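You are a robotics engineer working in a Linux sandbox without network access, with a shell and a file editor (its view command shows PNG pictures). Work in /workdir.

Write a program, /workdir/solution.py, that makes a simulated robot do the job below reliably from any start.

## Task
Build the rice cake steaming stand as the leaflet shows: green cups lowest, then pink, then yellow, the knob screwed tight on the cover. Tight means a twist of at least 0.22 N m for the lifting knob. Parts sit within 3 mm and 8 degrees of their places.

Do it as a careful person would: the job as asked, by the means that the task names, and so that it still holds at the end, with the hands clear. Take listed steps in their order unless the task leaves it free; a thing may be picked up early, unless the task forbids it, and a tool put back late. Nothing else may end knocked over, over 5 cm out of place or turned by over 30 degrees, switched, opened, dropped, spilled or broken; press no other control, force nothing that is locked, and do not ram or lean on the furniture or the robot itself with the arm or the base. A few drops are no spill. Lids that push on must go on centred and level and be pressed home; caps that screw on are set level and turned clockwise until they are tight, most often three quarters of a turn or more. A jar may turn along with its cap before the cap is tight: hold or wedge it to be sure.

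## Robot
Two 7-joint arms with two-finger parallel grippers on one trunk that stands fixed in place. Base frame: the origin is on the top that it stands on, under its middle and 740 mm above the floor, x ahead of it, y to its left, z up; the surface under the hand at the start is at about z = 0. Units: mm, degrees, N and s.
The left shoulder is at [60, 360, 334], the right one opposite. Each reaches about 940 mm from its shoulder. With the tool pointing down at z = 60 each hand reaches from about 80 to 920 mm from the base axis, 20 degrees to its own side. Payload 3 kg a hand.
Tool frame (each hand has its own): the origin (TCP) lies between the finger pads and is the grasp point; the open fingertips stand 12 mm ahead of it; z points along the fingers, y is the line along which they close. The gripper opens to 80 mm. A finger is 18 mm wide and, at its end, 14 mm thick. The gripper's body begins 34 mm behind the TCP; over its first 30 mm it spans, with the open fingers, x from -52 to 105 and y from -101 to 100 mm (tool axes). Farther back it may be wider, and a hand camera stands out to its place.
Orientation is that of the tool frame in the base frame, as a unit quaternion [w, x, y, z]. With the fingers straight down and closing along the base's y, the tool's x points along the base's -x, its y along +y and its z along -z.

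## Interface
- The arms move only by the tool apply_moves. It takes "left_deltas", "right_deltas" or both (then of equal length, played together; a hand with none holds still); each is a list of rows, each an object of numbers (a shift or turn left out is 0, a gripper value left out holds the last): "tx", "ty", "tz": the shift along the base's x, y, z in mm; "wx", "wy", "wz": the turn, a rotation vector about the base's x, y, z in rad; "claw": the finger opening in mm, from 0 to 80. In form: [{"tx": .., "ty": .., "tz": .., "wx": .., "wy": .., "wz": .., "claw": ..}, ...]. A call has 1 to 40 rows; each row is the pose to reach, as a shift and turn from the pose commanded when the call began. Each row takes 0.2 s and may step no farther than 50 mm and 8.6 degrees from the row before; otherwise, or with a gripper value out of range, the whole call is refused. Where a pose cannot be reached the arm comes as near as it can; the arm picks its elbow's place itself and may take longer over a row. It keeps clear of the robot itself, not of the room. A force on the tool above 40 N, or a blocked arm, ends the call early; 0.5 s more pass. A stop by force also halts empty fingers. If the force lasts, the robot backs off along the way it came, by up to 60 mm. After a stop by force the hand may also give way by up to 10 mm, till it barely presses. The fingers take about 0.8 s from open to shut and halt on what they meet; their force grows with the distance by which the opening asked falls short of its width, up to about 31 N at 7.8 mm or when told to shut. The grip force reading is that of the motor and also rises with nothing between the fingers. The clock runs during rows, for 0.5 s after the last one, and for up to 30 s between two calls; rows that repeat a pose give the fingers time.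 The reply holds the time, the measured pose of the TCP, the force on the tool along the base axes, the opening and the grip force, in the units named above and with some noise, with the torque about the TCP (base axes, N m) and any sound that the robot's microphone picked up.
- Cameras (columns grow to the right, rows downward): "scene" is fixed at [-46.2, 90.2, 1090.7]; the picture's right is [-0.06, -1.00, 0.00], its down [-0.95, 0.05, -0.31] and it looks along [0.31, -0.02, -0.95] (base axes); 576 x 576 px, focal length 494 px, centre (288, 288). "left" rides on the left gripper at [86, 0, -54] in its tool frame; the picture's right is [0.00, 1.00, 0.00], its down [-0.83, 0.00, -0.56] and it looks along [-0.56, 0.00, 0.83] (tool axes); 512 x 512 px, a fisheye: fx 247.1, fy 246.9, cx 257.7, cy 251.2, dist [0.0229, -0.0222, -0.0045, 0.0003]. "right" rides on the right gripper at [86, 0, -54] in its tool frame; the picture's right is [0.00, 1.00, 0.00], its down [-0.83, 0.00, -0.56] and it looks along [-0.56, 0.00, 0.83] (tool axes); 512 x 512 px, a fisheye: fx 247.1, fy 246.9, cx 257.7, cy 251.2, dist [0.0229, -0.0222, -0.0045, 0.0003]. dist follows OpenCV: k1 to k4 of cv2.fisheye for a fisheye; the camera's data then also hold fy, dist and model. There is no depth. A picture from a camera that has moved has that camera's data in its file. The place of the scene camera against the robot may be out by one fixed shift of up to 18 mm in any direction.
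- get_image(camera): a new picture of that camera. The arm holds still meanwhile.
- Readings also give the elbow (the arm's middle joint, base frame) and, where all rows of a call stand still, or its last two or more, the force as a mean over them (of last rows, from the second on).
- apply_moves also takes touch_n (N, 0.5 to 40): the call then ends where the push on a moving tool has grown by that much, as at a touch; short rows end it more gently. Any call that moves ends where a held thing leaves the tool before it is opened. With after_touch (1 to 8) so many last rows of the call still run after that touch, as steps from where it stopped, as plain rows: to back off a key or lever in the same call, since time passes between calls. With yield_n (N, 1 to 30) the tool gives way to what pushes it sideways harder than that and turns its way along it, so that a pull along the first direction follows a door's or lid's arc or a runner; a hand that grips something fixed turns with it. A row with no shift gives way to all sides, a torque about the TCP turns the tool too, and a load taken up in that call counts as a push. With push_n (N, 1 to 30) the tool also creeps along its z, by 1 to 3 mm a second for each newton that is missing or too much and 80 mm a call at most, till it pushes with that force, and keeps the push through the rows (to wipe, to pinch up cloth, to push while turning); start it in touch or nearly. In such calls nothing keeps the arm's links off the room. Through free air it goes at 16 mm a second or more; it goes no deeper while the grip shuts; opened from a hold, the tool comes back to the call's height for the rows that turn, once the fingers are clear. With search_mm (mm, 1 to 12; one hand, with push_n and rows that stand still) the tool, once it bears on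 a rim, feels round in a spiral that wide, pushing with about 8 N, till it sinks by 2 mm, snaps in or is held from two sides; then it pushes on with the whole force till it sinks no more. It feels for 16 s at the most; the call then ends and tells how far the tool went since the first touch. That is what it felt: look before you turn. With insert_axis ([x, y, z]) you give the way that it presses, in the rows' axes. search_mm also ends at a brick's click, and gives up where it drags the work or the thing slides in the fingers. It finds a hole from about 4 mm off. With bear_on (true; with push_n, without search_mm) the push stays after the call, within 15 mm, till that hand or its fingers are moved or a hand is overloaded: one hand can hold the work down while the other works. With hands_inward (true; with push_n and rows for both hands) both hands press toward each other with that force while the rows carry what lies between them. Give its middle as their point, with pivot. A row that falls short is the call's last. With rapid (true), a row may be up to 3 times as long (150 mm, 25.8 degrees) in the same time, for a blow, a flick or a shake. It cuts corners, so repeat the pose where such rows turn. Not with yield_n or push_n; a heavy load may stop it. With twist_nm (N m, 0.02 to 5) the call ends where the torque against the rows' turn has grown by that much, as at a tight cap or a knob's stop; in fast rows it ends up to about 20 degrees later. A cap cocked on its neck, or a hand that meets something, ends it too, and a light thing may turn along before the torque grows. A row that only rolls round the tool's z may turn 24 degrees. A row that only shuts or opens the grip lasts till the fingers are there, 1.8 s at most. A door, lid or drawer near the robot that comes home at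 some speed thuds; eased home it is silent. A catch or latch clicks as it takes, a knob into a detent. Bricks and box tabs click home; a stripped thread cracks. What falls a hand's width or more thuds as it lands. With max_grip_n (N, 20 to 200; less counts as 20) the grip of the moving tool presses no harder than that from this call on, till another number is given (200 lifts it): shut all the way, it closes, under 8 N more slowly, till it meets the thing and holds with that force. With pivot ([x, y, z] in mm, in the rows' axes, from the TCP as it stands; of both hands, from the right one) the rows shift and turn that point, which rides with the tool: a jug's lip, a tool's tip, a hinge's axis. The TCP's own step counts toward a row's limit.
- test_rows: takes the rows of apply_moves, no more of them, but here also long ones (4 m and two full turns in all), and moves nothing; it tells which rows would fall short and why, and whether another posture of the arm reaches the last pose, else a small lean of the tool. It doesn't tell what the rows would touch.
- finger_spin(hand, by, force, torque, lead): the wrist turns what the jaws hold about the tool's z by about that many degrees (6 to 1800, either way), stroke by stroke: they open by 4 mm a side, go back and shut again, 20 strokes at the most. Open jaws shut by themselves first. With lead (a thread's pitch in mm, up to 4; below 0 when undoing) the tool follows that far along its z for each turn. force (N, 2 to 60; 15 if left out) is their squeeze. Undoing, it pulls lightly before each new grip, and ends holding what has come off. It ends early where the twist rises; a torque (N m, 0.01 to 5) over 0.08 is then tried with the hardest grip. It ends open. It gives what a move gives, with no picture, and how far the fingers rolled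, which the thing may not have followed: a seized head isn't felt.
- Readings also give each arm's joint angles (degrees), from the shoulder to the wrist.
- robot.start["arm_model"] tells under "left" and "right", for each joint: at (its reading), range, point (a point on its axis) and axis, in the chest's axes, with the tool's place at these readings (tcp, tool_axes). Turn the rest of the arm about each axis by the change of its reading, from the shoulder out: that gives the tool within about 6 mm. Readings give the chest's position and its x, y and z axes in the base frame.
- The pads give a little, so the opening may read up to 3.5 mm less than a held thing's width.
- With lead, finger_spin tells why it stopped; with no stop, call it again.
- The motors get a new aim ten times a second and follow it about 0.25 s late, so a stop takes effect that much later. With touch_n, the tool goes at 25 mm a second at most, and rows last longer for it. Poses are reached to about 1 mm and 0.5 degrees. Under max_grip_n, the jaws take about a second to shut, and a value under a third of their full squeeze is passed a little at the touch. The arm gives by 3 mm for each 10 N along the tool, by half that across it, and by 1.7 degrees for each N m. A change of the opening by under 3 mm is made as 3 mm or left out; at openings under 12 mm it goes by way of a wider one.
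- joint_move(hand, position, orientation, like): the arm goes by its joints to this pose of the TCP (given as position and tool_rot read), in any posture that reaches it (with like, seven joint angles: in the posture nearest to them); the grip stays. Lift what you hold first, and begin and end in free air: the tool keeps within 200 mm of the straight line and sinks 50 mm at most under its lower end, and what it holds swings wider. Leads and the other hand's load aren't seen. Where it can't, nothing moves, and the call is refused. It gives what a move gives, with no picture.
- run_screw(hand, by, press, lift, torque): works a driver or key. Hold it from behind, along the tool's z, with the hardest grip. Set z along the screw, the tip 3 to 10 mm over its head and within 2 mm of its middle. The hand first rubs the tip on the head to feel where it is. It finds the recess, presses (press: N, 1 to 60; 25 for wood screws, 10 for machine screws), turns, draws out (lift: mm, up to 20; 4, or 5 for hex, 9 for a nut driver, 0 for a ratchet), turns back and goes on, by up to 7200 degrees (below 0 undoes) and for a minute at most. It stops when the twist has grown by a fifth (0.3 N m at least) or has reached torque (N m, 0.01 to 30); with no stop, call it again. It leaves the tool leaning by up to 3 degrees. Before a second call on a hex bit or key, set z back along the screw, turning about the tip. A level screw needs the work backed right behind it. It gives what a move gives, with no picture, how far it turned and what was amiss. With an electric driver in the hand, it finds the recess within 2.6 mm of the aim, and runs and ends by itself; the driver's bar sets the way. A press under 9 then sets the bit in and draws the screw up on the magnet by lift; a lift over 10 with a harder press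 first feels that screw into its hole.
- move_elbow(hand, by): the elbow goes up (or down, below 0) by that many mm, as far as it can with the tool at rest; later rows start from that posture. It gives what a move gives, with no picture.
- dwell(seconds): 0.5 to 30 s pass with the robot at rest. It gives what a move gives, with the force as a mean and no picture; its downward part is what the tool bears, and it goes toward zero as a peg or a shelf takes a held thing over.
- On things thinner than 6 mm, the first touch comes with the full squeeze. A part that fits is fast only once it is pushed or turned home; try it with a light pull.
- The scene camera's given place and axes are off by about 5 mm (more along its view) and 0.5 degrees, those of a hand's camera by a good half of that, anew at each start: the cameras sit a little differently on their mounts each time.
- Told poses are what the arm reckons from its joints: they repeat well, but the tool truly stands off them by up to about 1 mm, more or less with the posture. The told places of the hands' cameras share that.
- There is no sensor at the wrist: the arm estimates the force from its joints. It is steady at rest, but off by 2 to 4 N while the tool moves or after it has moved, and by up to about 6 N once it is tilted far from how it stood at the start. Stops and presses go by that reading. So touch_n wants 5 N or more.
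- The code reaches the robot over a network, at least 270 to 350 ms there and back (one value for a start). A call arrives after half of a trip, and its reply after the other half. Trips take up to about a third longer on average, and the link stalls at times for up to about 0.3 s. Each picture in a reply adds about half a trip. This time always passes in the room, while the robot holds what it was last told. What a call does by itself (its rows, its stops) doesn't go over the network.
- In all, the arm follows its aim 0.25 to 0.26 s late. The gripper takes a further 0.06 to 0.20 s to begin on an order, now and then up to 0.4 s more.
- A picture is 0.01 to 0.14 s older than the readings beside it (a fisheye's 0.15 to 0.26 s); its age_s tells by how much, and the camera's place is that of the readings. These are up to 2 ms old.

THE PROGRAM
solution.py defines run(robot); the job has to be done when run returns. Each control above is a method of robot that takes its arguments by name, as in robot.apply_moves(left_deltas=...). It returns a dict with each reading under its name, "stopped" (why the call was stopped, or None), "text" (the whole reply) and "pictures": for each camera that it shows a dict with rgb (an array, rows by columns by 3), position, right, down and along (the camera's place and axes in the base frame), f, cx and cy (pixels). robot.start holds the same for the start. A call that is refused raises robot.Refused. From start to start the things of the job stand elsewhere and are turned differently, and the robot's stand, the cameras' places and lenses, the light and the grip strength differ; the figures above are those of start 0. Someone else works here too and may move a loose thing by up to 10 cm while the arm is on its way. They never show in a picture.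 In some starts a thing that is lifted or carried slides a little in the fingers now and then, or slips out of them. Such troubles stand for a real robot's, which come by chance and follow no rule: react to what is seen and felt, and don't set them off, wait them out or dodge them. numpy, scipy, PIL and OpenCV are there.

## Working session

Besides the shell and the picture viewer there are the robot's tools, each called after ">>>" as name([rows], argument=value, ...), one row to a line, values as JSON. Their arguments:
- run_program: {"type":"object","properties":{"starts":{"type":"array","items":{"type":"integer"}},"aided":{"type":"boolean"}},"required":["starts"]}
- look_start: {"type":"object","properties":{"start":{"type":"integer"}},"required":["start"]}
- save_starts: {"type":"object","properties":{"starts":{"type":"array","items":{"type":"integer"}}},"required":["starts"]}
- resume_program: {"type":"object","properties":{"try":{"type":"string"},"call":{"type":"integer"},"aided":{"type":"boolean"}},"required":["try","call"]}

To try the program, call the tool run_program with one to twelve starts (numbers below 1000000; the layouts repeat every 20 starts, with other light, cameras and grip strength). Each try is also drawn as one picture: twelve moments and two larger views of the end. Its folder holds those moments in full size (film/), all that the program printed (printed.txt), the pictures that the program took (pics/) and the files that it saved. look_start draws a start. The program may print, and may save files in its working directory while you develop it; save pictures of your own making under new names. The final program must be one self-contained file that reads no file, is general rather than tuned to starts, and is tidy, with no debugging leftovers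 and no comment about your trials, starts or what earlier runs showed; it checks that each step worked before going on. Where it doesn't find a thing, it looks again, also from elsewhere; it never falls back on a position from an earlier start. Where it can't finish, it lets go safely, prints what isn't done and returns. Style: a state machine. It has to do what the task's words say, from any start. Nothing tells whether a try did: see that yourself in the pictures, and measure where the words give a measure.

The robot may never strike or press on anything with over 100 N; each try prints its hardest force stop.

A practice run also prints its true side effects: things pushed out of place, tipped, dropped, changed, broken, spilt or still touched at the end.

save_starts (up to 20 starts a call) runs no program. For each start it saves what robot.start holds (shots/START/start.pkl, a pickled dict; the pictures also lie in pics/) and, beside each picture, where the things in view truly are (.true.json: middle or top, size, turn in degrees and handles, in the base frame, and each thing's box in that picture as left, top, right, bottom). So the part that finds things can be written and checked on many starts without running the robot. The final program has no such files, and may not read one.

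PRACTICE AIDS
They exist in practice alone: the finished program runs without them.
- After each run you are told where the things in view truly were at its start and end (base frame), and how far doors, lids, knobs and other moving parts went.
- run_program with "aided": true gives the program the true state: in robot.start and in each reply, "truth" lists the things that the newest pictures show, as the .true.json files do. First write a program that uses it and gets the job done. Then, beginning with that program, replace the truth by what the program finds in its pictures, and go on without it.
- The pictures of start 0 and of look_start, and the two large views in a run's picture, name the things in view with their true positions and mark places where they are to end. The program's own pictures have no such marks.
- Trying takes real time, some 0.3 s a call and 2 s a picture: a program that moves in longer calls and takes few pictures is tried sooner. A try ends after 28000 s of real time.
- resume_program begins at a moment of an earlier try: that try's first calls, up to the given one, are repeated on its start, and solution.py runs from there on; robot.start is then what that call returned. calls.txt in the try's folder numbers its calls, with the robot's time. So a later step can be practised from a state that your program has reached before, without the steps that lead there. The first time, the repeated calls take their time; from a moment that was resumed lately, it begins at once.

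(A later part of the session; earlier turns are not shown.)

```bash
cd /workdir/dev; cat src/45_find.py src/50_hand.py
```

```text
# ---------------------------------------------------------------- finding things

CELL = 3.0


def bench_grid(y, half_length):
    xs, ys = np.meshgrid(np.arange(110, 725, CELL), np.arange(y - half_length, y + half_length, CELL))
    return np.stack([xs, ys, 0 * xs], -1)


def from_above(views, grid, images, masks):
    """Lays one image for each view on a level grid; the nearest view counts most. Gives values
    from -1 to 1, and 0 where nothing is seen."""
    total, weights = 0.0, 1e-9
    for view, image, mask in zip(views, images, masks):
        pixels = view.project(grid)
        sight = grid - view.pose.p
        weight = read(mask, pixels) * (sight[..., 2] < -0.3 * norm(sight)) * (400 / norm(sight)) ** 6
        total, weights = total + weight * (2 * read(image, pixels) - 1), weights + weight
    return (total / weights).astype(np.float32)


def find_board(views):
    grid = bench_grid(0, 900) + BOARD_TOP * UP
    bare = [v.open * (sum(v.tint(name) for name in ('black', *COLOURS)) < 0.3) for v in views]
    wood = from_above(views, grid, [v.tint('wood') for v in views], [m.astype(np.uint8) for m in bare])
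    size = tuple(int(n) for n in 2 * (BOARD_HALF // CELL) + 1)
    match = cv2.boxFilter(wood, -1, size, borderType=cv2.BORDER_CONSTANT)
    return grid.reshape(-1, 3)[match.argmax(), :2] if match.max() > 0.3 else None


def best_views(views, point, count):
    """The views that show a point best."""
    def remoteness(view):
        off_centre = norm(view.project(point) - view.centre) / 258
        return norm(point - view.pose.p) * (1 + off_centre ** 4)

    showing = [view for view in views if view.shows(point[None])[0]]
    return sorted(showing, key=remoteness)[:count]


def square_marks(half, z):
    return (about_z(90.0 * np.arange(4)) @ np.linspace([half, -0.8 * half, z], [half, 0.8 * half, z], 8).T
            ).transpose(0, 2, 1).reshape(-1, 3)


def match_marks(view, pose, bright, dark, shift):
    """Shifts and turns a pose in its own plane till some points lie on bright spots of the
    picture, and others on dark ones. Gives the pose and the contrast between them."""
    def shade(marks, trials):
        points = pose.place((trials * [1, 1, 0])[:, None] + marks @ about_z(-trials[:, 2]))
        return np.log(read(view.smooth[..., 1], view.project(points)) + 20).mean(1)

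    steps = np.mgrid[-1:1:13j, -1:1:13j, -1:1:13j].reshape(3, -1).T * [shift, shift, 45]
    for trials in (steps, steps / 4, steps / 16):
        contrast = shade(bright, trials) - shade(dark, trials)
        x, y, yaw = trials[contrast.argmax()]
        pose = pose @ level(x, y, 0, yaw)
    return pose, contrast.max()


def bore_yaw(plate, view):
    """How far the plate's square bore is turned from where it was thought to be."""
    top = HEIGHT[plate.kind]
    pose, _ = match_marks(view, plate.pose, square_marks(BORE_HALF + 0.6, top), square_marks(BORE_HALF - 0.6, top), 2)
    return (plate.pose.inverse() @ pose).yaw


def find_tip(base, view):
    """Where the base stands, as told by the dark chamfers round the rod's end and round its stud."""
    end, top = SOLIDS['base'][3][1:]
    bright = np.r_[square_marks(3.2, end), square_marks(5.6, end - 3)[::2], 1.6 * spokes(16) + top * UP]
    dark = np.r_[square_marks(4.35, end - 1.5), square_marks(4.35, end - 1.5)[::2], 2.75 * spokes(16) + (top - 0.5) * UP]
    return match_marks(view, base.pose, bright, dark, 4)


def resting(kind, colour, R, view, point, floor):
    """A part that rests on the floor, with the given axes, where the view sees the point."""
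    part = Part(kind, Pose(np.zeros(3), R), colour)
    rise = floor - part.underside()
    eye = view.pose.p
    spot = part.pose.p if kind in FLAT else part.middle
    seen_at = eye + (point - eye) * (spot[2] + rise + 3 - eye[2]) / (point[2] - eye[2])
    part.pose += np.r_[seen_at[:2] - spot[:2], rise]
    return part


def mark(part, views, others):
    """How surely the views show the part just as it is thought to lie, from 0 to 1."""
    share, count = support(part, views, others)
    if part.kind in FLAT:
        return share * min(1, count / 50)
    return np.sqrt(share * min(1, count / 25)) * resemblance(part, views, others)


def missing(part, view, others):
    """Whether the view shows plainly that the part is not there."""
    return support(part, [view], others)[1] > 50 and resemblance(part, [view], others) < 0.25


def identify(kind, colour, point, views, others, floors, sure=0.75):
    """Tries a kind of part in the ways that it can lie at a point; gives the best one and its mark."""
    views = best_views(views, point, 3)
    if not views:
        return None, 0

    def rated(part):
        astray = min(abs(part.underside() - floor) for floor in floors)
        return part, mark(part, views, others) * np.clip(1.15 - astray / 30, 0.5, 1)

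    def tried(axes, tipping, reaches):
        parts = [resting(kind, colour, R, views[0], point, floor) for R in axes for floor in floors]
        for part in parts:
            fit([part], views, others, (12, 12, 3, tipping, tipping, 20), reaches)
        return sorted(map(rated, parts), key=lambda result: -result[1])

    yaws = (0, 22, 45, 67) if kind == 'tier' else (0,)
    results = tried(about_z(np.array(yaws)), 10 if kind in PLATES else 1, (12, 8, 5, 3.5, 2.5, 1.5))
    if kind not in FLAT and results[0][1] < sure:
        axes = [about_z(way) @ about_y(tilt) for tilt in (50, 90) for way in range(0, 360, 45)]
        for part, _ in tried(axes + [about_y(180)], 10, (8, 5, 3.5))[:3]:
            fit([part], views, others, (5, 5, 3, 8, 8, 8), (3.5, 2.5, 1.5))
            results.append((part, rated(part)[1] - 0.03))
    return max(results, key=lambda result: result[1])


def levelled(part, floors):
    """Sets a part that stands nearly upright flat on the floor that is nearest to its foot."""
    floor = min(floors, key=lambda floor: abs(part.pose.p[2] - floor))
    if part.pose.tilt < 4 and abs(part.pose.p[2] - floor) < 5:
        part.pose = level(*part.middle[:2], floor, part.pose.yaw)
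    return part


def floors_at(point, room, parts, margin):
    """The heights of what a thing near a point may lie on."""
    plates = [part for part in parts if part.kind in FLAT and part.pose.tilt < 4
              and norm(part.pose.p[:2] - point[:2]) < WIDTH[part.kind] + margin + part.pose.p[2] - BOARD_TOP]
    tops = sorted(part.pose.p[2] + SOLIDS[part.kind][0][2] for part in plates)
    return {*(float(room.floor(point, side * margin)) for side in (-1, 1)), *(top for top in tops[-1:] if top > 20)}


def discover(views, room, known, wanted):
    """Finds parts that the known ones do not account for. Wanted is a list of (kind, colour)."""
    found, wanted = [], list(wanted)
    grid = bench_grid(room.board[1], 660)
    offsets = CELL * np.hypot(*np.mgrid[-32:33, -32:33])
    searches = [('steel', 18, 72, 0.45, [('tier', ''), ('cover', ''), ('base', '')])]
    searches += [(colour, 32, 24, 0.1, [('cup', colour)]) for colour in COLOURS]
    searches += [('black', 24, 15, 0.45, [('knob', '')])]
    for tint, height, radius, least, sorts in searches:
        core, halo = offsets < radius, (offsets > radius + 5) & (offsets < radius + 14)
        kernel = (core / core.sum() - (tint not in COLOURS) * 0.7 * halo / halo.sum()).astype(np.float32)
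        masks = [view.open.copy() for view in views]
        tried = np.min([norm((grid - shoulder)[..., :2]) for shoulder in SHOULDER.values()], axis=0) < 125
        for view, mask in zip(views, masks):
            for strip in np.array_split(room.leaflet.reshape(22, 30, 3), 6, axis=1):
                view.paint(mask, strip.reshape(-1, 3), 0, 8)
        explained = [part for part in known + found if tint not in COLOURS or part.colour == tint]
        for _ in range(12):
            if not any(sort in wanted for sort in sorts):
                break
            for (view, mask), part in itertools.product(zip(views, masks), explained):
                view.cover(mask, part, int(tint == 'black' and part.kind == 'cover'), 3)
            amount = from_above(views, grid + height * UP, [view.tint(tint) for view in views], masks)
            match = np.where(tried, 0, cv2.filter2D(np.where(amount == 0, 0, (amount + 1) / 2), -1, kernel))
            if match.max() < least:
                break
            point = grid.reshape(-1, 3)[match.argmax()] + height * UP
            tried |= norm(grid[..., :2] - point[:2]) < 1.2 * radius
            floors, explained = floors_at(point, room, known, 15), []
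            for sort in sorts:
                part, sureness = identify(*sort, point, views, known + found, floors)
                if sureness > (0.7 if tint == 'steel' else 0.4):
                    explained = [part]
                    if sort in wanted:
                        wanted.remove(sort)
                        found.append(levelled(part, floors))
                        part.checked = tint == 'steel' or (tint != 'black' and sureness > 0.55 and part.pose.tilt < 5)
                    break
    return found


# ---------------------------------------------------------------- driving a hand

class Setback(Exception):
    """A step did not go as planned."""


class Refusal(Setback):
    """The robot would not make a move."""


class Hand:
    """One arm with its gripper and camera."""

    def __init__(self, robot, name, readings):
        self.robot, self.name, self.readings = robot, name, readings
        self.camera = Camera()
        self.load = None        # the part that it holds, with its pose in the tool's axes
        self.home = None        # the posture in which it waits
        self.posture = self.joints      # the one that it was last sent to
        self.shunned = []       # postures that the arm would not work in

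    def reading(self, name):
        return np.array(self.readings[f'{self.name}_{name}'], float)

    @property
    def tool(self):
        return Pose(self.reading('position'), Rotation.from_quat(np.roll(self.reading('tool_rot'), -1)).as_matrix())

    @property
    def joints(self):
        return self.reading('joint angles')

    @property
    def gap(self):
        return float(self.reading('finger_gap'))

    @property
    def twist(self):
        """The torque against a clockwise turn."""
        return -self.reading('wrist_torque') @ self.tool.axis

    @property
    def wound(self):
        """How far the last joint is turned clockwise from the middle of its range."""
        return (self.joints[6] - LIMITS[6].mean()) * MIRROR[self.name][6]

    @property
    def carried(self):
        """What it holds, as it is in the room."""
        return replace(self.load, pose=self.tool @ self.load.pose)

    def call(self, control, **arguments):
        try:
            reply = getattr(self.robot, control)(**arguments)
        except self.robot.Refused as refusal:
            raise Refusal(f'{control} was refused: {refusal}') from refusal
        self.readings.update(reply)
        if 'left the tool' in (reply['stopped'] or ''):
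            raise Setback(f'something slipped out of the {self.name} hand')
        return reply

    def play(self, rows, **options):
        return self.call('apply_moves', **{f'{self.name}_deltas': rows}, **options)['stopped']

    def grip(self, opening, **options):
        self.play([{'claw': float(opening)}], **options)

    def follow(self, poses, **options):
        """Moves the tool through a row of poses; tells whether a touch stopped it."""
        tool = self.tool
        rows = [np.r_[pose.p - tool.p, np.radians(turn_of(pose.R @ tool.R.T))].tolist() for pose in poses]
        return bool(self.play([dict(zip(('tx', 'ty', 'tz', 'wx', 'wy', 'wz'), row)) for row in rows], **options))

    def slide(self, target, step=35.0, **options):
        """Moves the tool along a straight line; tells whether a touch stopped it."""
        tool = self.tool
        shift, spin = target.p - tool.p, turn_of(target.R @ tool.R.T)
        count = int(np.clip(np.ceil(max(norm(shift) / step, norm(spin) / 7)), 1, 40))
        return self.follow([Pose(tool.p + share * shift, turn(share * spin) @ tool.R)
                            for share in np.arange(1, count + 1) / count], **options)

    def roll(self, angle, step, axis=None, **options):
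        """Turns the tool clockwise about its own axis, or about another; tells whether it was stopped."""
        spin = np.radians(angle) * (self.tool.axis if axis is None else axis)
        count = int(abs(angle) / step - 1e-6) + 1
        return bool(self.play([dict(zip(('wx', 'wy', 'wz'), (spin * share).tolist()))
                               for share in np.arange(1, count + 1) / count], **options))

    def arrived(self, target):
        if norm(self.tool.p - target.p) > 4 or norm(turn_of(target.R @ self.tool.R.T)) > 3:
            self.shunned.append(self.posture)
            raise Setback(f'the {self.name} hand fell short')

    def go(self, target, step=35.0):
        """A straight move that has to arrive; after pressing, the arm takes two goes at it."""
        for _ in range(2):
            if self.slide(target, step):
                raise Setback(f'the {self.name} hand met something on its way')
            if norm(self.tool.p - target.p) < 2.5:
                break
        self.arrived(target)

    def travel(self, route):
        """Goes through a row of postures, in steps that leave the arm no choice of way."""
        self.posture = route[-1]
        for start, goal in zip([self.joints, *route], route):
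            count = int(np.ceil(np.abs(goal - start).max() / (45 if self.load else 70)))
            for joints in np.linspace(start, goal, count + 1)[1:]:
                self.assume(joints)

    def assume(self, joints):
        """Goes to a posture near by: by the joints or, where that is refused, by the tool's way there."""
        goal = Pose(*forward(self.name, joints))
        try:
            stopped = self.call('joint_move', hand=self.name, position=goal.p.tolist(), like=joints.tolist(),
                                orientation=np.roll(Rotation.from_matrix(goal.R).as_quat(), 1).tolist())['stopped']
        except Refusal:
            stopped = self.follow(map(Pose, *forward(self.name, np.linspace(self.joints, joints, 29)[1:])))
        if stopped:
            raise Setback(f'the {self.name} arm was stopped on its way')
        self.arrived(goal)

    def look(self):
        picture = self.robot.get_image(camera=self.name)['pictures'][self.name]
        return View(picture, self.camera, self.tool, self.gap)


# ---------------------------------------------------------------- planning

HEADROOM = 68                   # loads are carried this high, above all that lies about


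@dataclass(eq=False)
class Reach:
    """A way to a piece of work: the arm goes to the first pose by its joints, and on from there
    in straight lines."""
    path: list
    cost: float = 0.0
    aim: object = None          # what it is for: a hold on a part, or a place for one
    joints: np.ndarray = None


def discomfort(hand, joints):
    """Near the joints' limits or far from the plain posture, the arm strays from its planned way."""
    _, (elbow, _), (wrist, _), (tcp, _) = chain(hand.name, joints)
    room, twists = slack(joints), np.abs(joints[:, [2, 4]])
    cost = 3 * np.maximum(0, 22 - room) + 20 * np.maximum(0, 12 - room) + 0.25 * np.maximum(0, 640 - elbow[:, 2])
    cost += (0.4 * np.maximum(0, twists - 35) + 3 * np.maximum(0, twists - 75)).sum(1)
    for posture in hand.shunned:
        *_, (bad_wrist, _), (bad_tcp, _) = chain(hand.name, posture)
        cost += 250 * ((norm(wrist - bad_wrist) < 60) & (norm(tcp - bad_tcp) < 90))
    return cost


def best_posture(hand, obstacles, path):
    """The posture to begin a path in, and its cost."""
    chain = [inverse(hand.name, path[0])]
    cost = 0.08 * np.abs(chain[0] - hand.joints).sum(1)
    for pose in path[1:]:
        postures = inverse(hand.name, pose)
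        if not len(postures) or not len(cost):
            return None, np.inf
        apart = (np.abs(chain[-1][:, None] - postures) * [0.4, 1, 0.4, 1, 1, 1, 1]).max(-1)
        chain.append(postures[apart.argmin(1)])
        cost = cost + np.where(apart.min(1) < 45, np.maximum(0, apart.min(1) - 20), np.inf)
    cost = cost + np.max([discomfort(hand, postures) for postures in chain], axis=0)
    few = np.argsort(cost)[:60:4]
    if not len(few):
        return None, np.inf
    gaps = obstacles.for_arm(hand.name, np.array([chain[0][few], chain[-1][few]])).min(0)
    cost = np.where(gaps > 0, cost[few] + 2 * np.maximum(0, 25 - gaps), np.inf)
    return chain[0][few[cost.argmin()]], cost.min()


def clearance(obstacles, path):
    """How near the gripper comes to things on the last leg of a path, or its load before that."""
    work, above = path[-1], path[max(len(path) - 2, 0)]
    gap = min(obstacles.for_tool(work, False), 4 * obstacles.over_bench(work))
    if gap > 0:
        gap = min(gap, obstacles.for_tool(path[0]))
    if gap > 0 and above is not work:
        gap = min(gap, *(obstacles.for_tool(work + (above.p - work.p) * share, False) for share in (0.3, 0.6)))
    return gap


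def best_reach(hand, obstacles, options, least=2.5, ample=14.0):
    """The cheapest of some reaches that is clear of things and within the arm's range."""
    def awkward(option):
        tool = option.path[-1]
        natural = bearing(tool.p - SHOULDER[hand.name])
        return 0.08 * abs(wrap(bearing(-tool.R[:, 0]) - natural))

    best, postures_tried = Reach([], np.inf), 0
    for option in sorted(options, key=lambda option: option.cost + awkward(option)):
        cost = option.cost + awkward(option)
        if cost >= best.cost or (best.path and postures_tried > 30):
            break
        gap = clearance(obstacles, option.path)
        cost += 100 * max(0, 1 - gap / ample) ** 2
        if gap >= least and cost < best.cost:
            joints, strain = best_posture(hand, obstacles, option.path)
            postures_tried += 1
            if cost + strain < best.cost:
                best = replace(option, cost=cost + strain, joints=joints)
    return best if best.path else None


def waiting_posture(hand, obstacles):
    """With the hand far to the side, and the shoulder turned so that it is slim from the front."""
    for way in SIDE[hand.name] * np.arange(70, -21, -15):
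        tool = Pose(SHOULDER[hand.name] + about_z(way) @ [400, 0, 25], tool_axes(way))
        postures = inverse(hand.name, tool)
        joints = postures[(discomfort(hand, postures) + np.abs(postures[:, 0])).argmin()]
        if min(obstacles.for_tool(tool), obstacles.for_arm(hand.name, joints)) > 30:
            return joints
    raise Setback(f'the {hand.name} arm has no place to wait')


def find_route(hand, obstacles, goal, dice):
    """A row of postures that leads clear of everything from where the arm is to a goal. Trees of
    postures grow from both ends till they meet."""
    start = hand.joints
    ends = [Pose(*forward(hand.name, joints)) for joints in (start, goal)]
    end_gaps = [(tool.p, obstacles.for_tool(tool), obstacles.for_arm(hand.name, joints), obstacles.lowest(tool))
                for tool, joints in zip(ends, (start, goal))]
    steepest = max(-0.8 if hand.load else -0.45, *(tool.axis[2] + 0.1 for tool in ends))

    def advance(a, b):
        """The share of the direct way between two postures that is clear."""
        p, R = forward(hand.name, np.linspace(a, b, 9))
        length = norm(np.diff(p, axis=0)).sum() + 100 * norm(np.diff(R, axis=0).reshape(8, 9)).sum()
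        joints = np.linspace(a, b, 2 + int(length / 18))
        p, R = forward(hand.name, joints)
        wanted = np.array([22.0, 15.0, HEADROOM + obstacles.room.doubt])
        for at, *gaps in end_gaps:
            wanted = np.minimum(wanted, np.array(gaps) - 2 + 0.12 * norm(p - at)[:, None])
        for index, (tool, (gap, arm_gap, low)) in enumerate(zip(map(Pose, p, R), wanted)):
            if index and (tool.axis[2] > steepest or obstacles.lowest(tool) < low or obstacles.for_tool(tool) < gap
                          or obstacles.for_arm(hand.name, joints[index]) < arm_gap):
                return (index - 1) / (len(joints) - 1)
        return 1

    def wander(joints):
        """A posture near by, mostly with the tool higher and more upright."""
        p, R = forward(hand.name, joints)
        size = dice.uniform(0.2, 1)
        p = np.minimum(p + size * dice.normal([0, 0, 80], 70), [1e3, 1e3, 440])
        R = about_z(size * dice.normal(0, 30)) @ turn(dice.uniform(0, size) * turn_of(swing(R[:, 2], -UP))) @ R
        postures = inverse(hand.name, Pose(p, R))
        postures = postures[discomfort(hand, postures) < max(80, *discomfort(hand, joints[None]))]
        costs = norm(postures - joints) + dice.uniform(0, 1.5) * discomfort(hand, postures)
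        return postures[costs.argmin()] if len(postures) else joints

    def shortened(way):
        route = []
        while len(way) > 1:
            index = next((index for index in range(len(way) - 1, 1, -1) if advance(way[0], way[index]) == 1), 1)
            route, way = route + [way[index]], way[index:]
        return route

    if advance(start, goal) == 1:
        return [goal]
    trees, routes = ([[start]], [[goal]]), []       # each branch is the row of postures from the root
    for attempt in range(1200):
        side = attempt % 2
        branch = trees[side][int(len(trees[side]) * dice.random())]
        joints = wander(branch[-1])
        if advance(branch[-1], joints) == 1:
            branch = [*branch, joints]
            other = min(trees[1 - side], key=lambda other: norm(other[-1] - joints) * dice.uniform(1, 1.3))
            share = advance(joints, other[-1])
            trees[side].append(branch)
            if share == 1:
                routes.append(shortened((branch + other[::-1])[::-1 if side else 1]))
            elif share > 0.25:
                trees[side].append([*branch, joints + 0.8 * share * (other[-1] - joints)])
        if len(routes) > 2 or (routes and attempt > 40):
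            return min(routes, key=lambda route: (norm(np.diff([start, *route], axis=0)) + 25).sum())
    hand.shunned.append(goal)
    raise Setback(f'the {hand.name} arm finds no clear way')


def viewpoints(point, distance, headings, leans, cost=lambda heading, lean: 0):
    """Reaches from which the camera has a point in the middle of its picture."""
    for heading, lean in itertools.product(headings, leans):
        R = tool_axes(heading, lean)
        yield Reach([Pose(point - R @ (CAMERA_AT + distance * CAMERA_LOOKS), R)], cost(heading, lean))
```

```bash
cd /workdir/dev; cat src/55_grasps.py; sed -n 1,260p src/60_job.py
```

```text
# ---------------------------------------------------------------- holds and places

HOLD_HEIGHT = {'cup': 27.5, 'tier': 36.0, 'cover': 18.0, 'knob': 21.0}     # of the TCP on a part
HOLD_WIDTH = {'cup': 43.0, 'tier': 21.6, 'cover': 21.6, 'knob': 32.2}
OPENING = {'cup': 56.0, 'tier': 44.0, 'cover': 44.0, 'knob': 48.0}
LEANS = {                       # sets of leans of the tool with their costs; it leans away from the rod
    'cup': [{22: 0, 26: 25, 30: 50}, {12: 30}, {5: 45}], 'knob': [{0: 0}],
    **dict.fromkeys(PLATES, [{0: 0}, {-10: 50}, {10: 50}])}
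SLANT = {'tier': 14, 'cover': 14, 'knob': 6}     # how far askew in the fingers they may go on
RESTING_TILTS = {0: 14, 54: 14, 90: 22, 180: 30}     # each with the error from which a part settles there
PALM = 32.0                     # how far behind the TCP the rod's tip may come


def over(tool, part):
    """The pose straight above a tool's, in which the part that it holds clears the others."""
    return tool + max(45, HEADROOM + 6 - part.underside()) * UP


def working_hold(kind, heading, lean, rise=0):
    return Pose((HOLD_HEIGHT[kind] + rise) * UP, tool_axes(heading, lean))


def working_holds(part, leans):
    """Holds in which a part can go onto the stand, at some leans of the tool with their costs."""
    rises = (0, 3) if part.kind == 'cup' and part.underside() < 7 else (0,)
    for lean, rise, heading in itertools.product(leans, rises, range(0, 360, 10)):
        hold = working_hold(part.kind, heading, lean, rise)
        tool = part.pose @ hold
        if tool.axis[2] < -0.55 and abs(tool.R[2, 1]) < 0.25:
            yield Reach([over(tool, part), tool], leans[lean] + 10 * rise + 150 * abs(tool.R[2, 1]), hold)


def settling(load):
    """The leans of the tool at which a load can be set down, each with the tilt at which it will
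    come to rest and a cost."""
    leans = np.arange(-50, 33, 2.0)
    tilts = np.degrees(np.arccos(np.clip((tool_axes(0, leans) @ load.pose.axis)[:, 2], -1, 1)))
    for goal, leeway in RESTING_TILTS.items():
        miss = np.abs(tilts - goal)
        if miss.min() < leeway and (goal == 0 or load.kind not in PLATES):
            yield leans[miss.argmin()], goal, 2 * goal + 4 * miss.min() + 0.5 * abs(leans[miss.argmin()])


def shifting_holds(part):
    """Any holds with the fingers closing level, to put a part down better."""
    askew = 15 < part.pose.tilt < 165
    headings = bearing(part.pose.axis) + np.array([0, 180]) if askew else range(0, 360, 20)
    leans = range(-20, 21, 10) if part.kind in PLATES else range(-50, 33, 4 if askew else 8)
    height = HOLD_HEIGHT[part.kind] if part.kind in PLATES else np.mean(SOLIDS[part.kind][1][1:])
    for heading, lean, rise in itertools.product(headings, leans, (0,) if part.kind in PLATES else (3, 9)):
        tool = Pose(part.pose.place(height * UP) + rise * UP, tool_axes(heading, lean))
        costs = [cost + 400 * (tilt > max(0, part.pose.tilt - 20))
                 for _, tilt, cost in settling(replace(part, pose=tool.inverse() @ part.pose))]
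        if costs:
            yield Reach([over(tool, part), tool], min(costs) + 0.5 * abs(lean) + 6 * rise, part.pose.inverse() @ tool)


def free_places(load, room, parts):
    """Places on the bench where a load can be put down and is easy to take up again."""
    spots = np.mgrid[270:490:35, -630:631:35].reshape(2, -1).T + [0, room.board[1]]
    floors, margin = room.floor(spots), WIDTH[load.kind] + 25
    gaps = np.min([norm(spots - x.middle[:2]) - WIDTH[x.kind] for x in parts], axis=0) - WIDTH[load.kind]
    free = (room.floor(spots, margin) == room.floor(spots, -margin)) & (gaps > 20)
    costs = np.maximum(0, 90 - gaps) + 0.2 * np.abs(spots[:, 0] - 420) + 2 * (BOARD_TOP - floors)
    costs += sum(np.maximum(0, np.abs(norm(spots - shoulder[:2]) - 560) - 150) for shoulder in SHOULDER.values())
    few = [index for index in np.argsort(costs) if free[index]][:14]
    for index, (lean, _, cost), heading in itertools.product(few, settling(load), range(0, 360, 30)):
        part = replace(load, pose=Pose(np.zeros(3), tool_axes(heading, lean)) @ load.pose)
        part.pose += np.r_[spots[index] - part.middle[:2], floors[index] - part.underside()]
        tool = part.pose @ load.pose.inverse()
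        yield Reach([over(tool, part), tool], cost + costs[index], part.pose)


def next_places(stack, kind):
    """Where the next part of a kind can go on the stand; of the seats, the most cramped comes first."""
    base = stack[0]
    plates = [part for part in stack if part.kind in PLATES]
    if kind == 'cup':
        seats = [level(*plates[-1].pose.place(seat + (PLATE - CUP_FOOT) * UP)) for seat in SEATS]
        seats.sort(key=lambda seat: min(norm(seat.p - shoulder) for shoulder in SHOULDER.values()))
        return [seat for seat in seats if all(norm(part.pose.p - seat.p) > 15 for part in stack)]
    height = COLLAR + sum(HEIGHT[plate.kind] for plate in plates) + (kind == 'knob') * THREAD / 2
    return [level(*base.pose.place(height * UP), base.pose.yaw)]


def placings(load, stack):
    """Reaches that take a load to its place on the stand."""
    base, back = stack[0], load.pose.inverse()
    tip = base.pose.p[2] + HEIGHT['base']
    fingers = back.place(corners(FINGER))[..., 2].min()
    if fingers < CUP_FOOT - 2 if load.kind == 'cup' else load.pose.tilt < 180 - SLANT[load.kind]:
        return
    for rank, place in enumerate(next_places(stack, load.kind)):
        ahead = bearing(-(place @ back).R[:, 0])
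        if load.kind == 'cup':
            inward = bearing(base.pose.p - place.p)
            turns = {inward + off - ahead: 1.5 * abs(off) + 1000 * rank for off in range(-64, 65, 8)}
        else:
            turns = dict.fromkeys(range(0, 360, 90 if load.kind in PLATES else 30), 0)
        for angle, cost in turns.items():
            aim = place @ level(0, 0, 0, angle)
            tool = aim @ back
            if load.kind == 'cup':
                path = [tool + 45 * UP, tool]
            else:
                above = tool + (tip + 16 - aim.p[2]) * UP
                camera_over_rod = above + -91 * unit(tool.R[:, 0] * [1, 1, 0])
                path = [camera_over_rod, above, tool + max(0, tip - PALM - tool.p[2]) * UP]
            yield Reach(path, cost, aim)


# ---------------------------------------------------------------- the job

PATIENCE = 9                    # setbacks that are put up with for one part
EASY = 80                       # a part that costs more to take is compared with others
DETOUR = 130                    # the cost of putting a part down on the way
STROKE, LAST_BIT = 220, 20      # of one turn of the wrist: till the twist grows, and on against it
PRESS = 10                      # on the knob, so that the stand does not turn along
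TWIST, TIGHT = 0.3, 0.22        # N m that end a stroke, and that the knob has to bear
LOOSELY = (16, 10, 6, 3.5, 2.5, 1.5, 1.5)       # reaches, in pixels, to follow a part that has moved
CALIBRATION = (                 # looks at the base: from which side, lean, distance and aim from its foot
    (-85, 5, 280, (0, 90, 60)), (-40, -30, 270, (0, -70, 60)), (0, 10, 340, (110, 0, 60)),
    (40, -15, 260, (0, 70, 60)), (85, 5, 280, (0, -90, 60)))


@dataclass(eq=False)
class Plan:
    """How a part is taken, and whether it then goes straight onto the stand."""
    part: Part
    hand: Hand
    reach: Reach
    cost: float
    direct: bool


class Job:
    """The state machine: each state is a method that gives the next one."""

    def __init__(self, robot):
        readings = dict(robot.start)
        self.hands = {name: Hand(robot, name, readings) for name in SIDE}
        self.room = Room((374, 50), robot.start['pictures']['scene']['position'], doubt=200)
        self.stack, self.loose = [], []         # the parts on the stand, and the others
        self.hand = self.hands['left']          # the hand at work
        self.part = self.plan = None            # the part in question, and how it is taken
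        self.reach = None                       # the way to its place
        self.calibrated = False
        self.twists = []                        # that the knob bore, stroke by stroke
        self.setbacks = 0
        self.dice = np.random.default_rng(0)

    def run(self, state):
        while state:
            try:
                state = state()
            except Setback as setback:
                print(f'Setback: {setback}.')
                self.setbacks += 1
                state = self.recover
            if self.setbacks > PATIENCE:
                return self.give_up()

    # ------------------------------------------------------------ moving about

    @property
    def parts(self):
        return self.stack + self.loose

    @property
    def due(self):
        return next(iter(LEAFLET[len(self.stack):]), None)

    def other(self, hand):
        return self.hands['left' if hand.name == 'right' else 'right']

    def nearest_hands(self, point):
        return sorted(self.hands.values(), key=lambda hand: norm(point - SHOULDER[hand.name]))

    def obstacles(self, hand, parts, gap, load=None, now=False):
        """What is in a hand's way, with the other arm where it waits, or where it is now."""
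        other = self.other(hand)
        joints = other.joints if now or other.home is None else other.home
        return Obstacles(self.room, parts, other.name, joints, gap, load)

    def travel(self, hand, joints):
        self.hand = hand
        obstacles = self.obstacles(hand, self.parts, hand.gap, hand.load, now=True)
        hand.travel(find_route(hand, obstacles, joints, self.dice))

    def park(self, hand):
        if hand.home is None:
            hand.home = waiting_posture(hand, self.obstacles(hand, [], 80))
        if norm(hand.tool.p - forward(hand.name, hand.home)[0]) > 20:
            self.travel(hand, hand.home)

    def begin(self, hand, reach):
        """Takes a hand to the first pose of a reach, with the other arm out of the way."""
        self.park(self.other(hand))
        self.travel(hand, reach.joints)

    def view_of(self, hands, point, distance, heading, lean):
        """Takes a picture of a point, about from the given distance and side."""
        def cost(other_heading, other_lean):
            return abs(other_heading - heading) + 2 * abs(other_lean - lean)

        for hand, farther in [(hand, farther) for farther in (1, 1.3, 1.7) for hand in hands]:
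            options = viewpoints(point, distance * farther, heading + np.arange(-180, 180, 15),
                                 lean + np.array([0, -12, 12, 24]), cost)
            reach = best_reach(hand, self.obstacles(hand, self.parts, hand.gap), options, 15, 30)
            if reach:
                self.begin(hand, reach)
                return hand.look()
        raise Setback('no place was found to look from')

    def placing_obstacles(self, hand, load, taken=None):
        """A load is made to fit what it goes on, which therefore is no obstacle."""
        parts = [part for part in self.loose if part is not taken]
        parts += [part for part in self.stack if load.kind == 'cup' and part.kind != 'tier']
        return self.obstacles(hand, parts, OPENING[load.kind], load)

    def placing_cost(self, hand, part, hold):
        load = replace(part, pose=hold.inverse())
        reach = best_reach(hand, self.placing_obstacles(hand, load, part), placings(load, self.stack))
        return reach.cost if reach else np.inf

    def taking(self, hand, part, holds):
        others = [other for other in self.parts if other is not part]
        return best_reach(hand, self.obstacles(hand, others, OPENING[part.kind]), holds)

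    def direct_plans(self, hand, part, leans):
        reach = self.taking(hand, part, working_holds(part, leans))
        cost = reach.cost + self.placing_cost(hand, part, reach.aim) if reach else np.inf
        return [Plan(part, hand, reach, cost, True)] if cost < np.inf else []

    def setting_down(self, hand, load, taken=None):
        others = [other for other in self.parts if other is not taken]
        obstacles = self.obstacles(hand, others, OPENING[load.kind], load)
        return best_reach(hand, obstacles, free_places(load, self.room, others))

    def detours(self, part, afterwards):
        for hand in self.hands.values():
            reach = self.taking(hand, part, shifting_holds(part))
            onward = reach and self.setting_down(hand, replace(part, pose=reach.aim.inverse()), part)
            if onward:
                yield Plan(part, hand, reach, reach.cost + onward.cost + DETOUR * (1 + 2 * part.shifts) + afterwards, False)

    # ------------------------------------------------------------ keeping track

    def sight_load(self, hand, view):
        """Measures how the load sits in the fingers. One picture tells little about depth, so a
        small part that shows where it should is taken not to have slid."""
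        part, expected = hand.carried, hand.carried
        fit([part], [view], (), (5, 1, 5, 1, 8, 8), LOOSELY, held=True)
        if part.kind == 'cover':
            part.pose = part.pose @ level(0, 0, 0, bore_yaw(part, view))
        if mark(part, [view], ()) < 0.3:
            raise Setback(f'the {part.name} is not seen in the fingers')
        shift, sight = part.middle - expected.middle, unit(expected.middle - view.pose.p)
        if part.kind not in PLATES and norm(np.cross(shift, sight)) < 1.2:
            part.pose += -np.clip(shift @ sight, -3, 3) * sight
        hand.load.pose = view.tool.inverse() @ part.pose

    def sight_stand(self, views, others, shift=0):
        """Follows the stand by its top plate and what is on it; tells whether it was found."""
        top = max(index for index, part in enumerate(self.stack) if part.kind in FLAT)
        before = [part.pose for part in self.stack]
        for part in self.stack:
            part.pose += shift
        fit(self.stack[top:], views, others, (6, 6, 1, 0.3, 0.3, 6), LOOSELY[1:])
        found = mark(self.stack[top], views, others) > 0.25
        moved = (self.stack[top].pose.p - before[top].p) * [1, 1, 0] * found
        for part, pose in zip(self.stack[:top] if found else self.stack, before):
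            part.pose = pose + moved
        return found

    def seek_stand(self, views):
        """Looks for the stand where it was and, if it has been moved, round about."""
        lead = [part for part in self.stack if part.kind in FLAT][-1]
        views = best_views(views, lead.middle, 2)
        if not self.sight_stand(views, self.stack):
            shifts = sorted(np.mgrid[-120:121:12, -120:121:12, 0:1].reshape(3, -1).T,
                            key=lambda shift: -resemblance(replace(lead, pose=lead.pose + shift), views))
            if not any(self.sight_stand(views, self.stack, shift) for shift in shifts[:12]):
                raise Setback('the stand is not in sight')

    def sight_rod(self, view):
        """Measures the rod's tip from above."""
        base = self.stack[0]
        pose, contrast = find_tip(replace(base, pose=level(*base.pose.p[:2], BOARD_TOP, base.pose.yaw)), view)
        if contrast > 0.15:
            base.pose = pose

    def find_placed(self, views, places):
        """Counts the next part as done if the views show it in one of the places."""
        kind, colour = self.due
        for place in places:
            part = Part(kind, place, colour, True)
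            fit([part], views, self.parts, (2, 2, 5, 4, 4, 5), LOOSELY[2:])
            off = place.local(part.pose.p)
            if (mark(part, views, self.parts) > 0.45 and part.pose.tilt < 7
                    and norm(off[:2]) < 3.5 and abs(off[2]) < 4 + (kind == 'knob') * THREAD / 2):
                part.pose = level(*part.pose.p[:2], place.p[2], part.pose.yaw)
                self.stack.append(part)
                self.setbacks = 0
                print(f'The {part.name} is in place.')
                return True
        return False

    # ------------------------------------------------------------ states: getting to know the scene

    def clear(self):
        """Takes the hands up and back from wherever they start."""
        hands = sorted(self.hands.values(), key=lambda hand: -SIDE[hand.name] * hand.tool.p[1])
        for hand in hands:
            x, y, z = hand.tool.p
            hand.slide(Pose(np.array([min(x, 460), y + 40 * SIDE[hand.name], max(z, 340)]), hand.tool.R))
        for hand in hands[::-1] if self.setbacks % 2 else hands:
            self.park(hand)
        return self.orient

    def orient(self):
        """Finds the board, which tells where the furniture is, and the stand's base on it."""
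        views = []
        for hand in self.hands.values():
            y = SIDE[hand.name] * 110 + self.dice.uniform(-30, 30) * min(self.setbacks, 3)
            views.append(self.view_of([hand], np.array([526, y, BOARD_TOP]), 420, 0, -10))
            hand.camera.balance(views[-1])
        board = find_board(views)
        if board is None:
            raise Setback('the board is not in sight')
        room = Room(board, self.room.tripod)
        self.stack = discover(views, room, [], LEAFLET[:1])
        if not self.stack:
            raise Setback('the base is not in sight')
        self.room = room
        for hand in self.hands.values():
            hand.home = None
        return self.calibrate

    def calibrate(self):
        """Learns how each camera sits on its mount from a round of looks at the base."""
        base = self.stack[0]
        for hand in (self.hand, self.other(self.hand)):
            facing = bearing(base.pose.p - SHOULDER[hand.name]) * 0.5
            views = [self.view_of([hand], base.pose.p + about_z(facing + side) @ aim, distance, facing + side, lean)
                     for side, lean, distance, aim in CALIBRATION]
            base.pose = level(*base.pose.p[:2], BOARD_TOP, base.pose.yaw)
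            fit([base], views, (), (10, 10, 0.5, 0.1, 0.1, 0.1), LOOSELY, camera=hand.camera)
            fit([base], views, (), (3, 3, 0.5, 0.1, 0.1, 20), (2.5, 2.5, 1.5, 1.5), camera=hand.camera)
            if mark(base, views, ()) < 0.6:
                self.stack, hand.camera.mount = [], Camera().mount
                raise Setback('the base is not where it was')
        self.calibrated = True
        return self.survey

    def survey(self):
        """Looks over the whole bench; from other places each time that this has to be repeated."""
        views, stray = [], min(self.setbacks, 4) / 4
        for offset in SIDE[self.hand.name] * np.array([430, 150, -150, -430]):
            point = np.r_[self.room.board + [152, offset] + stray * self.dice.uniform(-90, 50, 2), BOARD_TOP]
            hands = [self.hands['left' if offset > 0 else 'right']]
            views.append(self.view_of(hands, point, 420, stray * self.dice.uniform(-50, 50), -10))
        self.loose = []
        self.seek_stand(views)
        if self.due:
            self.find_placed(best_views(views, self.stack[-1].middle, 2), next_places(self.stack, self.due[0]))
        self.loose = discover(views, self.room, self.stack, LEAFLET[len(self.stack):])
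        return self.choose

    # ------------------------------------------------------------ states: one part
```

```bash
cd /workdir/dev; sed -n 261,900p src/60_job.py
```

```text
    def choose(self):
        """Settles which part is taken next, with which hand and in which hold. Where none of the
        sort that is due is easy to take, one of them or a neighbour is put somewhere better first."""
        if not self.due:
            return self.straddle
        parts = [part for part in self.loose if part.sort == self.due]
        if not parts:
            raise Setback(f'no {name_of(self.due)} is in sight')
        parts.sort(key=lambda part: (not part.checked or part.pose.tilt > 15, norm(part.pose.p - self.stack[0].pose.p)))
        kind = parts[0].kind
        ways = [(self.placing_cost(hand, parts[0], working_hold(kind, 0, min(leans))) + min(leans.values()), hand, leans)
                for hand in self.hands.values() for leans in LEANS[kind]]
        ways.sort(key=lambda way: way[0])
        afterwards, plans = min(5000, ways[0][0]), []
        for part, (placing, hand, leans) in itertools.product(parts, ways):
            if not part.checked:
                self.part = part
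                return self.inspect
            if kind in PLATES or placing < min([np.inf] + [plan.cost for plan in plans]):
                plans += self.direct_plans(hand, part, leans)
            if plans and plans[-1].cost < afterwards + EASY:
                break
        if min([np.inf] + [plan.cost for plan in plans]) > afterwards + DETOUR:
            plans += [plan for part in parts for plan in self.detours(part, afterwards)]
        for part in sorted(self.loose, key=partial(apart, parts[0])):
            if not plans and part not in parts and apart(part, parts[0]) < 110:
                if not part.checked:
                    self.part = part
                    return self.inspect
                plans += self.detours(part, afterwards)
        if not plans:
            raise Setback(f'no {parts[0].name} can be reached')
        self.plan = min(plans, key=lambda plan: plan.cost)
        self.part, self.hand = self.plan.part, self.plan.hand
        return self.approach

    def inspect(self):
        """Looks closely from two sides to tell which way a part lies."""
        part, hands = self.part, self.nearest_hands(self.part.middle)
        others = [other for other in self.parts if other is not part]
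        facing = bearing(part.middle - SHOULDER[hands[0].name])
        views = [self.view_of(hands, part.middle, 170, facing + side, -8) for side in (-55, 55)]
        floors = floors_at(part.middle, self.room, others, 20)
        found, sureness = identify(*part.sort, part.middle, views, others, floors, sure=1)
        if sureness < 0.45:
            raise Setback(f'the {part.name} is not where it was')
        part.pose, part.checked = levelled(found, floors).pose, True
        return self.choose

    def approach(self):
        """Goes above the part and makes sure that it and its neighbours are still there."""
        hand, part, reach = self.hand, self.part, self.plan.reach
        self.park(self.other(hand))
        hand.grip(OPENING[part.kind])
        self.travel(hand, reach.joints)
        view = hand.look()
        others = [other for other in self.parts if other is not part]
        tipping = 0.1 if part.pose.tilt < 0.5 else 2
        fit([part], [view], others, (6, 6, 1.5 * tipping, tipping, tipping, 5), LOOSELY)
        if mark(part, [view], others) < 0.4:
            raise Setback(f'the {part.name} is not where it was')
        for other in self.loose:
            if other is not part and norm(other.middle - part.middle) < 200 and missing(other, view, self.parts):
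                raise Setback(f'the {other.name} is not where it was')
        tool = part.pose @ reach.aim
        if norm(tool.p - reach.path[-1].p) > 6:
            return self.choose
        reach.path[-1] = tool
        return self.grasp

    def grasp(self):
        hand, part = self.hand, self.part
        above, tool = self.plan.reach.path
        if hand.slide(tool, 8, touch_n=9) and hand.tool.p[2] > tool.p[2] + 3:
            raise Setback(f'the fingers met something above the {part.name}')
        hand.arrived(tool)
        hand.grip(0, max_grip_n=20 if part.kind == 'cup' else 200)
        if abs(hand.gap - HOLD_WIDTH[part.kind]) > 3:
            raise Setback(f'the fingers missed the {part.name}')
        pose = hand.tool.inverse() @ part.pose
        pose = Pose(pose.p, swing(pose.axis, unit(pose.axis * [1, 0, 1])) @ pose.R)
        hand.load = replace(part, pose=Pose(pose.p * [1, 0, 1], pose.R))
        self.loose.remove(part)
        hand.go(above)
        return self.carry

    def carry(self):
        """Brings the load to the stand and measures both in one picture."""
        hand, load = self.hand, self.hand.load
        obstacles = self.placing_obstacles(hand, load)
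        planned = self.plan.direct and best_reach(hand, obstacles, placings(load, self.stack))
        if not planned:
            return self.put_aside
        self.begin(hand, planned)
        view = hand.look()
        self.sight_load(hand, view)
        if not self.sight_stand([view], [*self.parts, hand.carried]):
            self.plan.direct = False
            raise Setback('the stand is not where it was')
        if load.kind != 'cup':
            self.sight_rod(view)
        self.reach = min(placings(load, self.stack), default=None, key=lambda reach: (
            norm(reach.path[0].p - hand.tool.p) + norm(turn_of(reach.path[0].R @ hand.tool.R.T))))
        if (not self.reach or norm(self.reach.path[0].p - hand.tool.p) > 12
                or norm(turn_of(self.reach.path[0].R @ hand.tool.R.T)) > 15
                or clearance(self.placing_obstacles(hand, load), self.reach.path) < 1.5):
            self.setbacks += 0.25
            return self.carry
        return {'cup': self.seat, 'knob': self.screw}.get(load.kind, self.thread)

    def seat(self):
        """Lowers a cup into its seat."""
        hand, work = self.hand, self.reach.path[-1]
        hand.go(work + 22 * UP)
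        if hand.slide(work + 4 * UP, 4, touch_n=8):
            raise Setback('the cup did not go into its seat')
        hand.slide(work + 0.5 * UP, 2, touch_n=6)
        return self.release

    def thread(self):
        """Lowers a plate over the rod, as far as the gripper's palm lets it."""
        hand = self.hand
        astray = np.r_[self.dice.normal(0, 0.4 * min(int(self.setbacks), 2), 2), 0]
        above, work = (pose + astray for pose in self.reach.path[-2:])
        hand.go(above)
        hand.go(above + -12 * UP)
        for target, step, force in ((above + -22 * UP, 4, 7), (above + -36 * UP, 2.5, 8), (work, 5, 12)):
            if hand.slide(target, step, touch_n=force) and hand.tool.p[2] > work.p[2] + 3:
                raise Setback(f'the {hand.load.name} did not go over the rod')
        return self.release

    def screw(self):
        """Sets the knob on the stud and gives it a first turn."""
        hand = self.hand
        hand.go(self.reach.path[-2])
        hand.roll(-STROKE / 2 - hand.wound, 8, -UP)
        stud = self.stack[0].pose.place(HEIGHT['base'] * UP)
        on_stud = level(*stud, hand.carried.pose.yaw) @ hand.load.pose.inverse()
        hand.go(on_stud + 10 * UP)
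        hand.go(on_stud + 3 * UP)
        if not hand.slide(on_stud + -5 * UP, 0.8, touch_n=6):
            raise Setback('the knob did not meet the stud')
        hand.roll(STROKE + LAST_BIT, 6, -UP, pivot=(hand.carried.pose.p - hand.tool.p).tolist(), push_n=6)
        self.reach.path = [hand.tool + 25 * UP, hand.tool]
        return self.release

    def release(self):
        hand = self.hand
        hand.grip(OPENING[hand.load.kind])
        hand.load = None
        hand.go(self.reach.path[-2])
        if not self.find_placed([hand.look()], [self.reach.aim]):
            raise Setback('the part does not sit in its place')
        return self.choose

    def put_aside(self):
        """Puts the load down on the board, as nearly upright as can be, to take it anew."""
        hand, load = self.hand, self.hand.load
        reach = self.setting_down(hand, load)
        if not reach:
            raise Setback(f'there is no place to put the {load.name} down')
        self.begin(hand, reach)
        self.sight_load(hand, hand.look())
        hand.slide(hand.tool + (self.room.floor(reach.aim.p) - hand.carried.underside()) * UP, 5, touch_n=6)
        hand.grip(OPENING[load.kind])
        self.loose.append(replace(hand.carried, checked=False, shifts=load.shifts + 1))
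        hand.load = None
        hand.go(reach.path[0])
        self.setbacks += 0.5
        return self.survey if self.setbacks > 1 else self.choose

    # ------------------------------------------------------------ states: the end

    def straddle(self):
        """Measures the stand from above and brings open fingers over the knob."""
        cover, knob = self.stack[-2:]
        knob.pose = level(*cover.pose.p[:2], knob.pose.p[2])
        load = replace(knob, pose=working_hold('knob', 0, 0).inverse())
        reaches = [(best_reach(hand, self.placing_obstacles(hand, load), placings(load, self.stack[:-1])), hand)
                   for hand in self.hands.values()]
        reach, hand = min(reaches, key=lambda pair: pair[0].cost - 40 * (pair[1] is self.hand) if pair[0] else np.inf)
        if not reach:
            raise Setback('the knob can not be reached')
        self.begin(hand, reach)
        hand.grip(OPENING['knob'])
        if not self.sight_stand([hand.look()], self.parts):
            raise Setback('the stand is not where it was')
        hand.go(Pose(knob.pose.p + 50 * UP, reach.path[-1].R))
        self.twists = []
        return self.tighten

    def tighten(self):
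        """One stroke: takes the knob anew and turns it. The twist that it bears in the end is
        what the wrist is relieved of when the fingers open."""
        hand, knob = self.hand, self.stack[-1]
        hand.roll(-STROKE / 2 - hand.wound, 22)
        hand.go(level(*knob.pose.p) @ working_hold('knob', bearing(-hand.tool.R[:, 0]), 0), 10)
        hand.grip(0, max_grip_n=200)
        if abs(hand.gap - HOLD_WIDTH['knob']) > 3:
            self.stack.pop()
            raise Setback('the fingers missed the knob')
        hand.roll(STROKE, 11, push_n=PRESS, twist_nm=TWIST)
        hand.roll(LAST_BIT, 2, push_n=PRESS)
        twist = hand.twist
        hand.grip(OPENING['knob'])
        self.twists.append(twist - hand.twist)
        if sum(twist >= TIGHT for twist in self.twists[-3:]) > 1:
            return self.review
        if len(self.twists) > 25:
            self.setbacks += PATIENCE / 2
            raise Setback('the knob does not get tight')
        return self.tighten

    def review(self):
        """Looks from the side whether the knob has come down on the cover."""
        hand, cover, knob = self.hand, self.stack[-2], replace(self.stack[-1])
        hand.go(hand.tool + 50 * UP)
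        view = self.view_of([hand, self.other(hand)], knob.middle, 150, bearing(knob.middle - SHOULDER[hand.name]), 30)
        knob.pose = cover.pose + HEIGHT['cover'] * UP
        fit([knob], [view], (), (1, 1, 5, 0.5, 0.5, 0.1), LOOSELY[1:])
        if mark(knob, [view], ()) < 0.45 or knob.pose.p[2] > cover.pose.p[2] + HEIGHT['cover'] + 3:
            self.setbacks += PATIENCE / 4
            raise Setback('the knob is not down on the cover')
        print(f'The knob is tight: it bore {max(self.twists[-3:]):.2f} N m.')
        return self.finish

    def finish(self):
        for hand in (self.hand, self.other(self.hand)):
            with suppress(Setback):
                self.park(hand)

    # ------------------------------------------------------------ states: setbacks

    def recover(self):
        """Gets the hand clear after a setback, and picks the job up from what is known."""
        hand = self.hand
        if hand.load and abs(hand.gap - HOLD_WIDTH[hand.load.kind]) > 3:
            hand.load = None
        if not hand.load and hand.gap < 50:
            hand.grip(hand.gap + 14)
        self.rise(hand)
        if hand.load:
            return self.carry
        if not self.stack:
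            return self.clear
        return self.survey if self.calibrated else self.calibrate

    def rise(self, hand):
        lowest = self.obstacles(hand, [], hand.gap, hand.load).lowest(hand.tool)
        goal = HEADROOM + 6
        if self.stack and norm((hand.tool.p - self.stack[0].pose.p)[:2]) < 30:
            goal = BOARD_TOP + HEIGHT['base'] + 16
        elif self.stack and norm((hand.tool.p - self.stack[0].pose.p)[:2]) < 70:
            goal = max(goal, self.stack[-1].pose.p[2] + 55)
        if lowest < goal:
            hand.slide(hand.tool + (goal - lowest) * UP, 15)

    def give_up(self):
        """Sets down what is held, on a free place or else on what is below, and stands clear."""
        hand = self.hand
        with suppress(Setback):
            if self.recover() == self.carry:
                self.put_aside()
        with suppress(Setback):
            if hand.load:
                hand.slide(hand.tool + -hand.carried.underside() * UP, 5, touch_n=6)
                hand.grip(OPENING[hand.load.kind])
                hand.load = None
                self.rise(hand)
        print('Not done:', ', '.join([*map(name_of, LEAFLET[len(self.stack):]), 'tightening the knob']))
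        self.finish()


def run(robot):
    job = Job(robot)
    job.run(job.clear)
```

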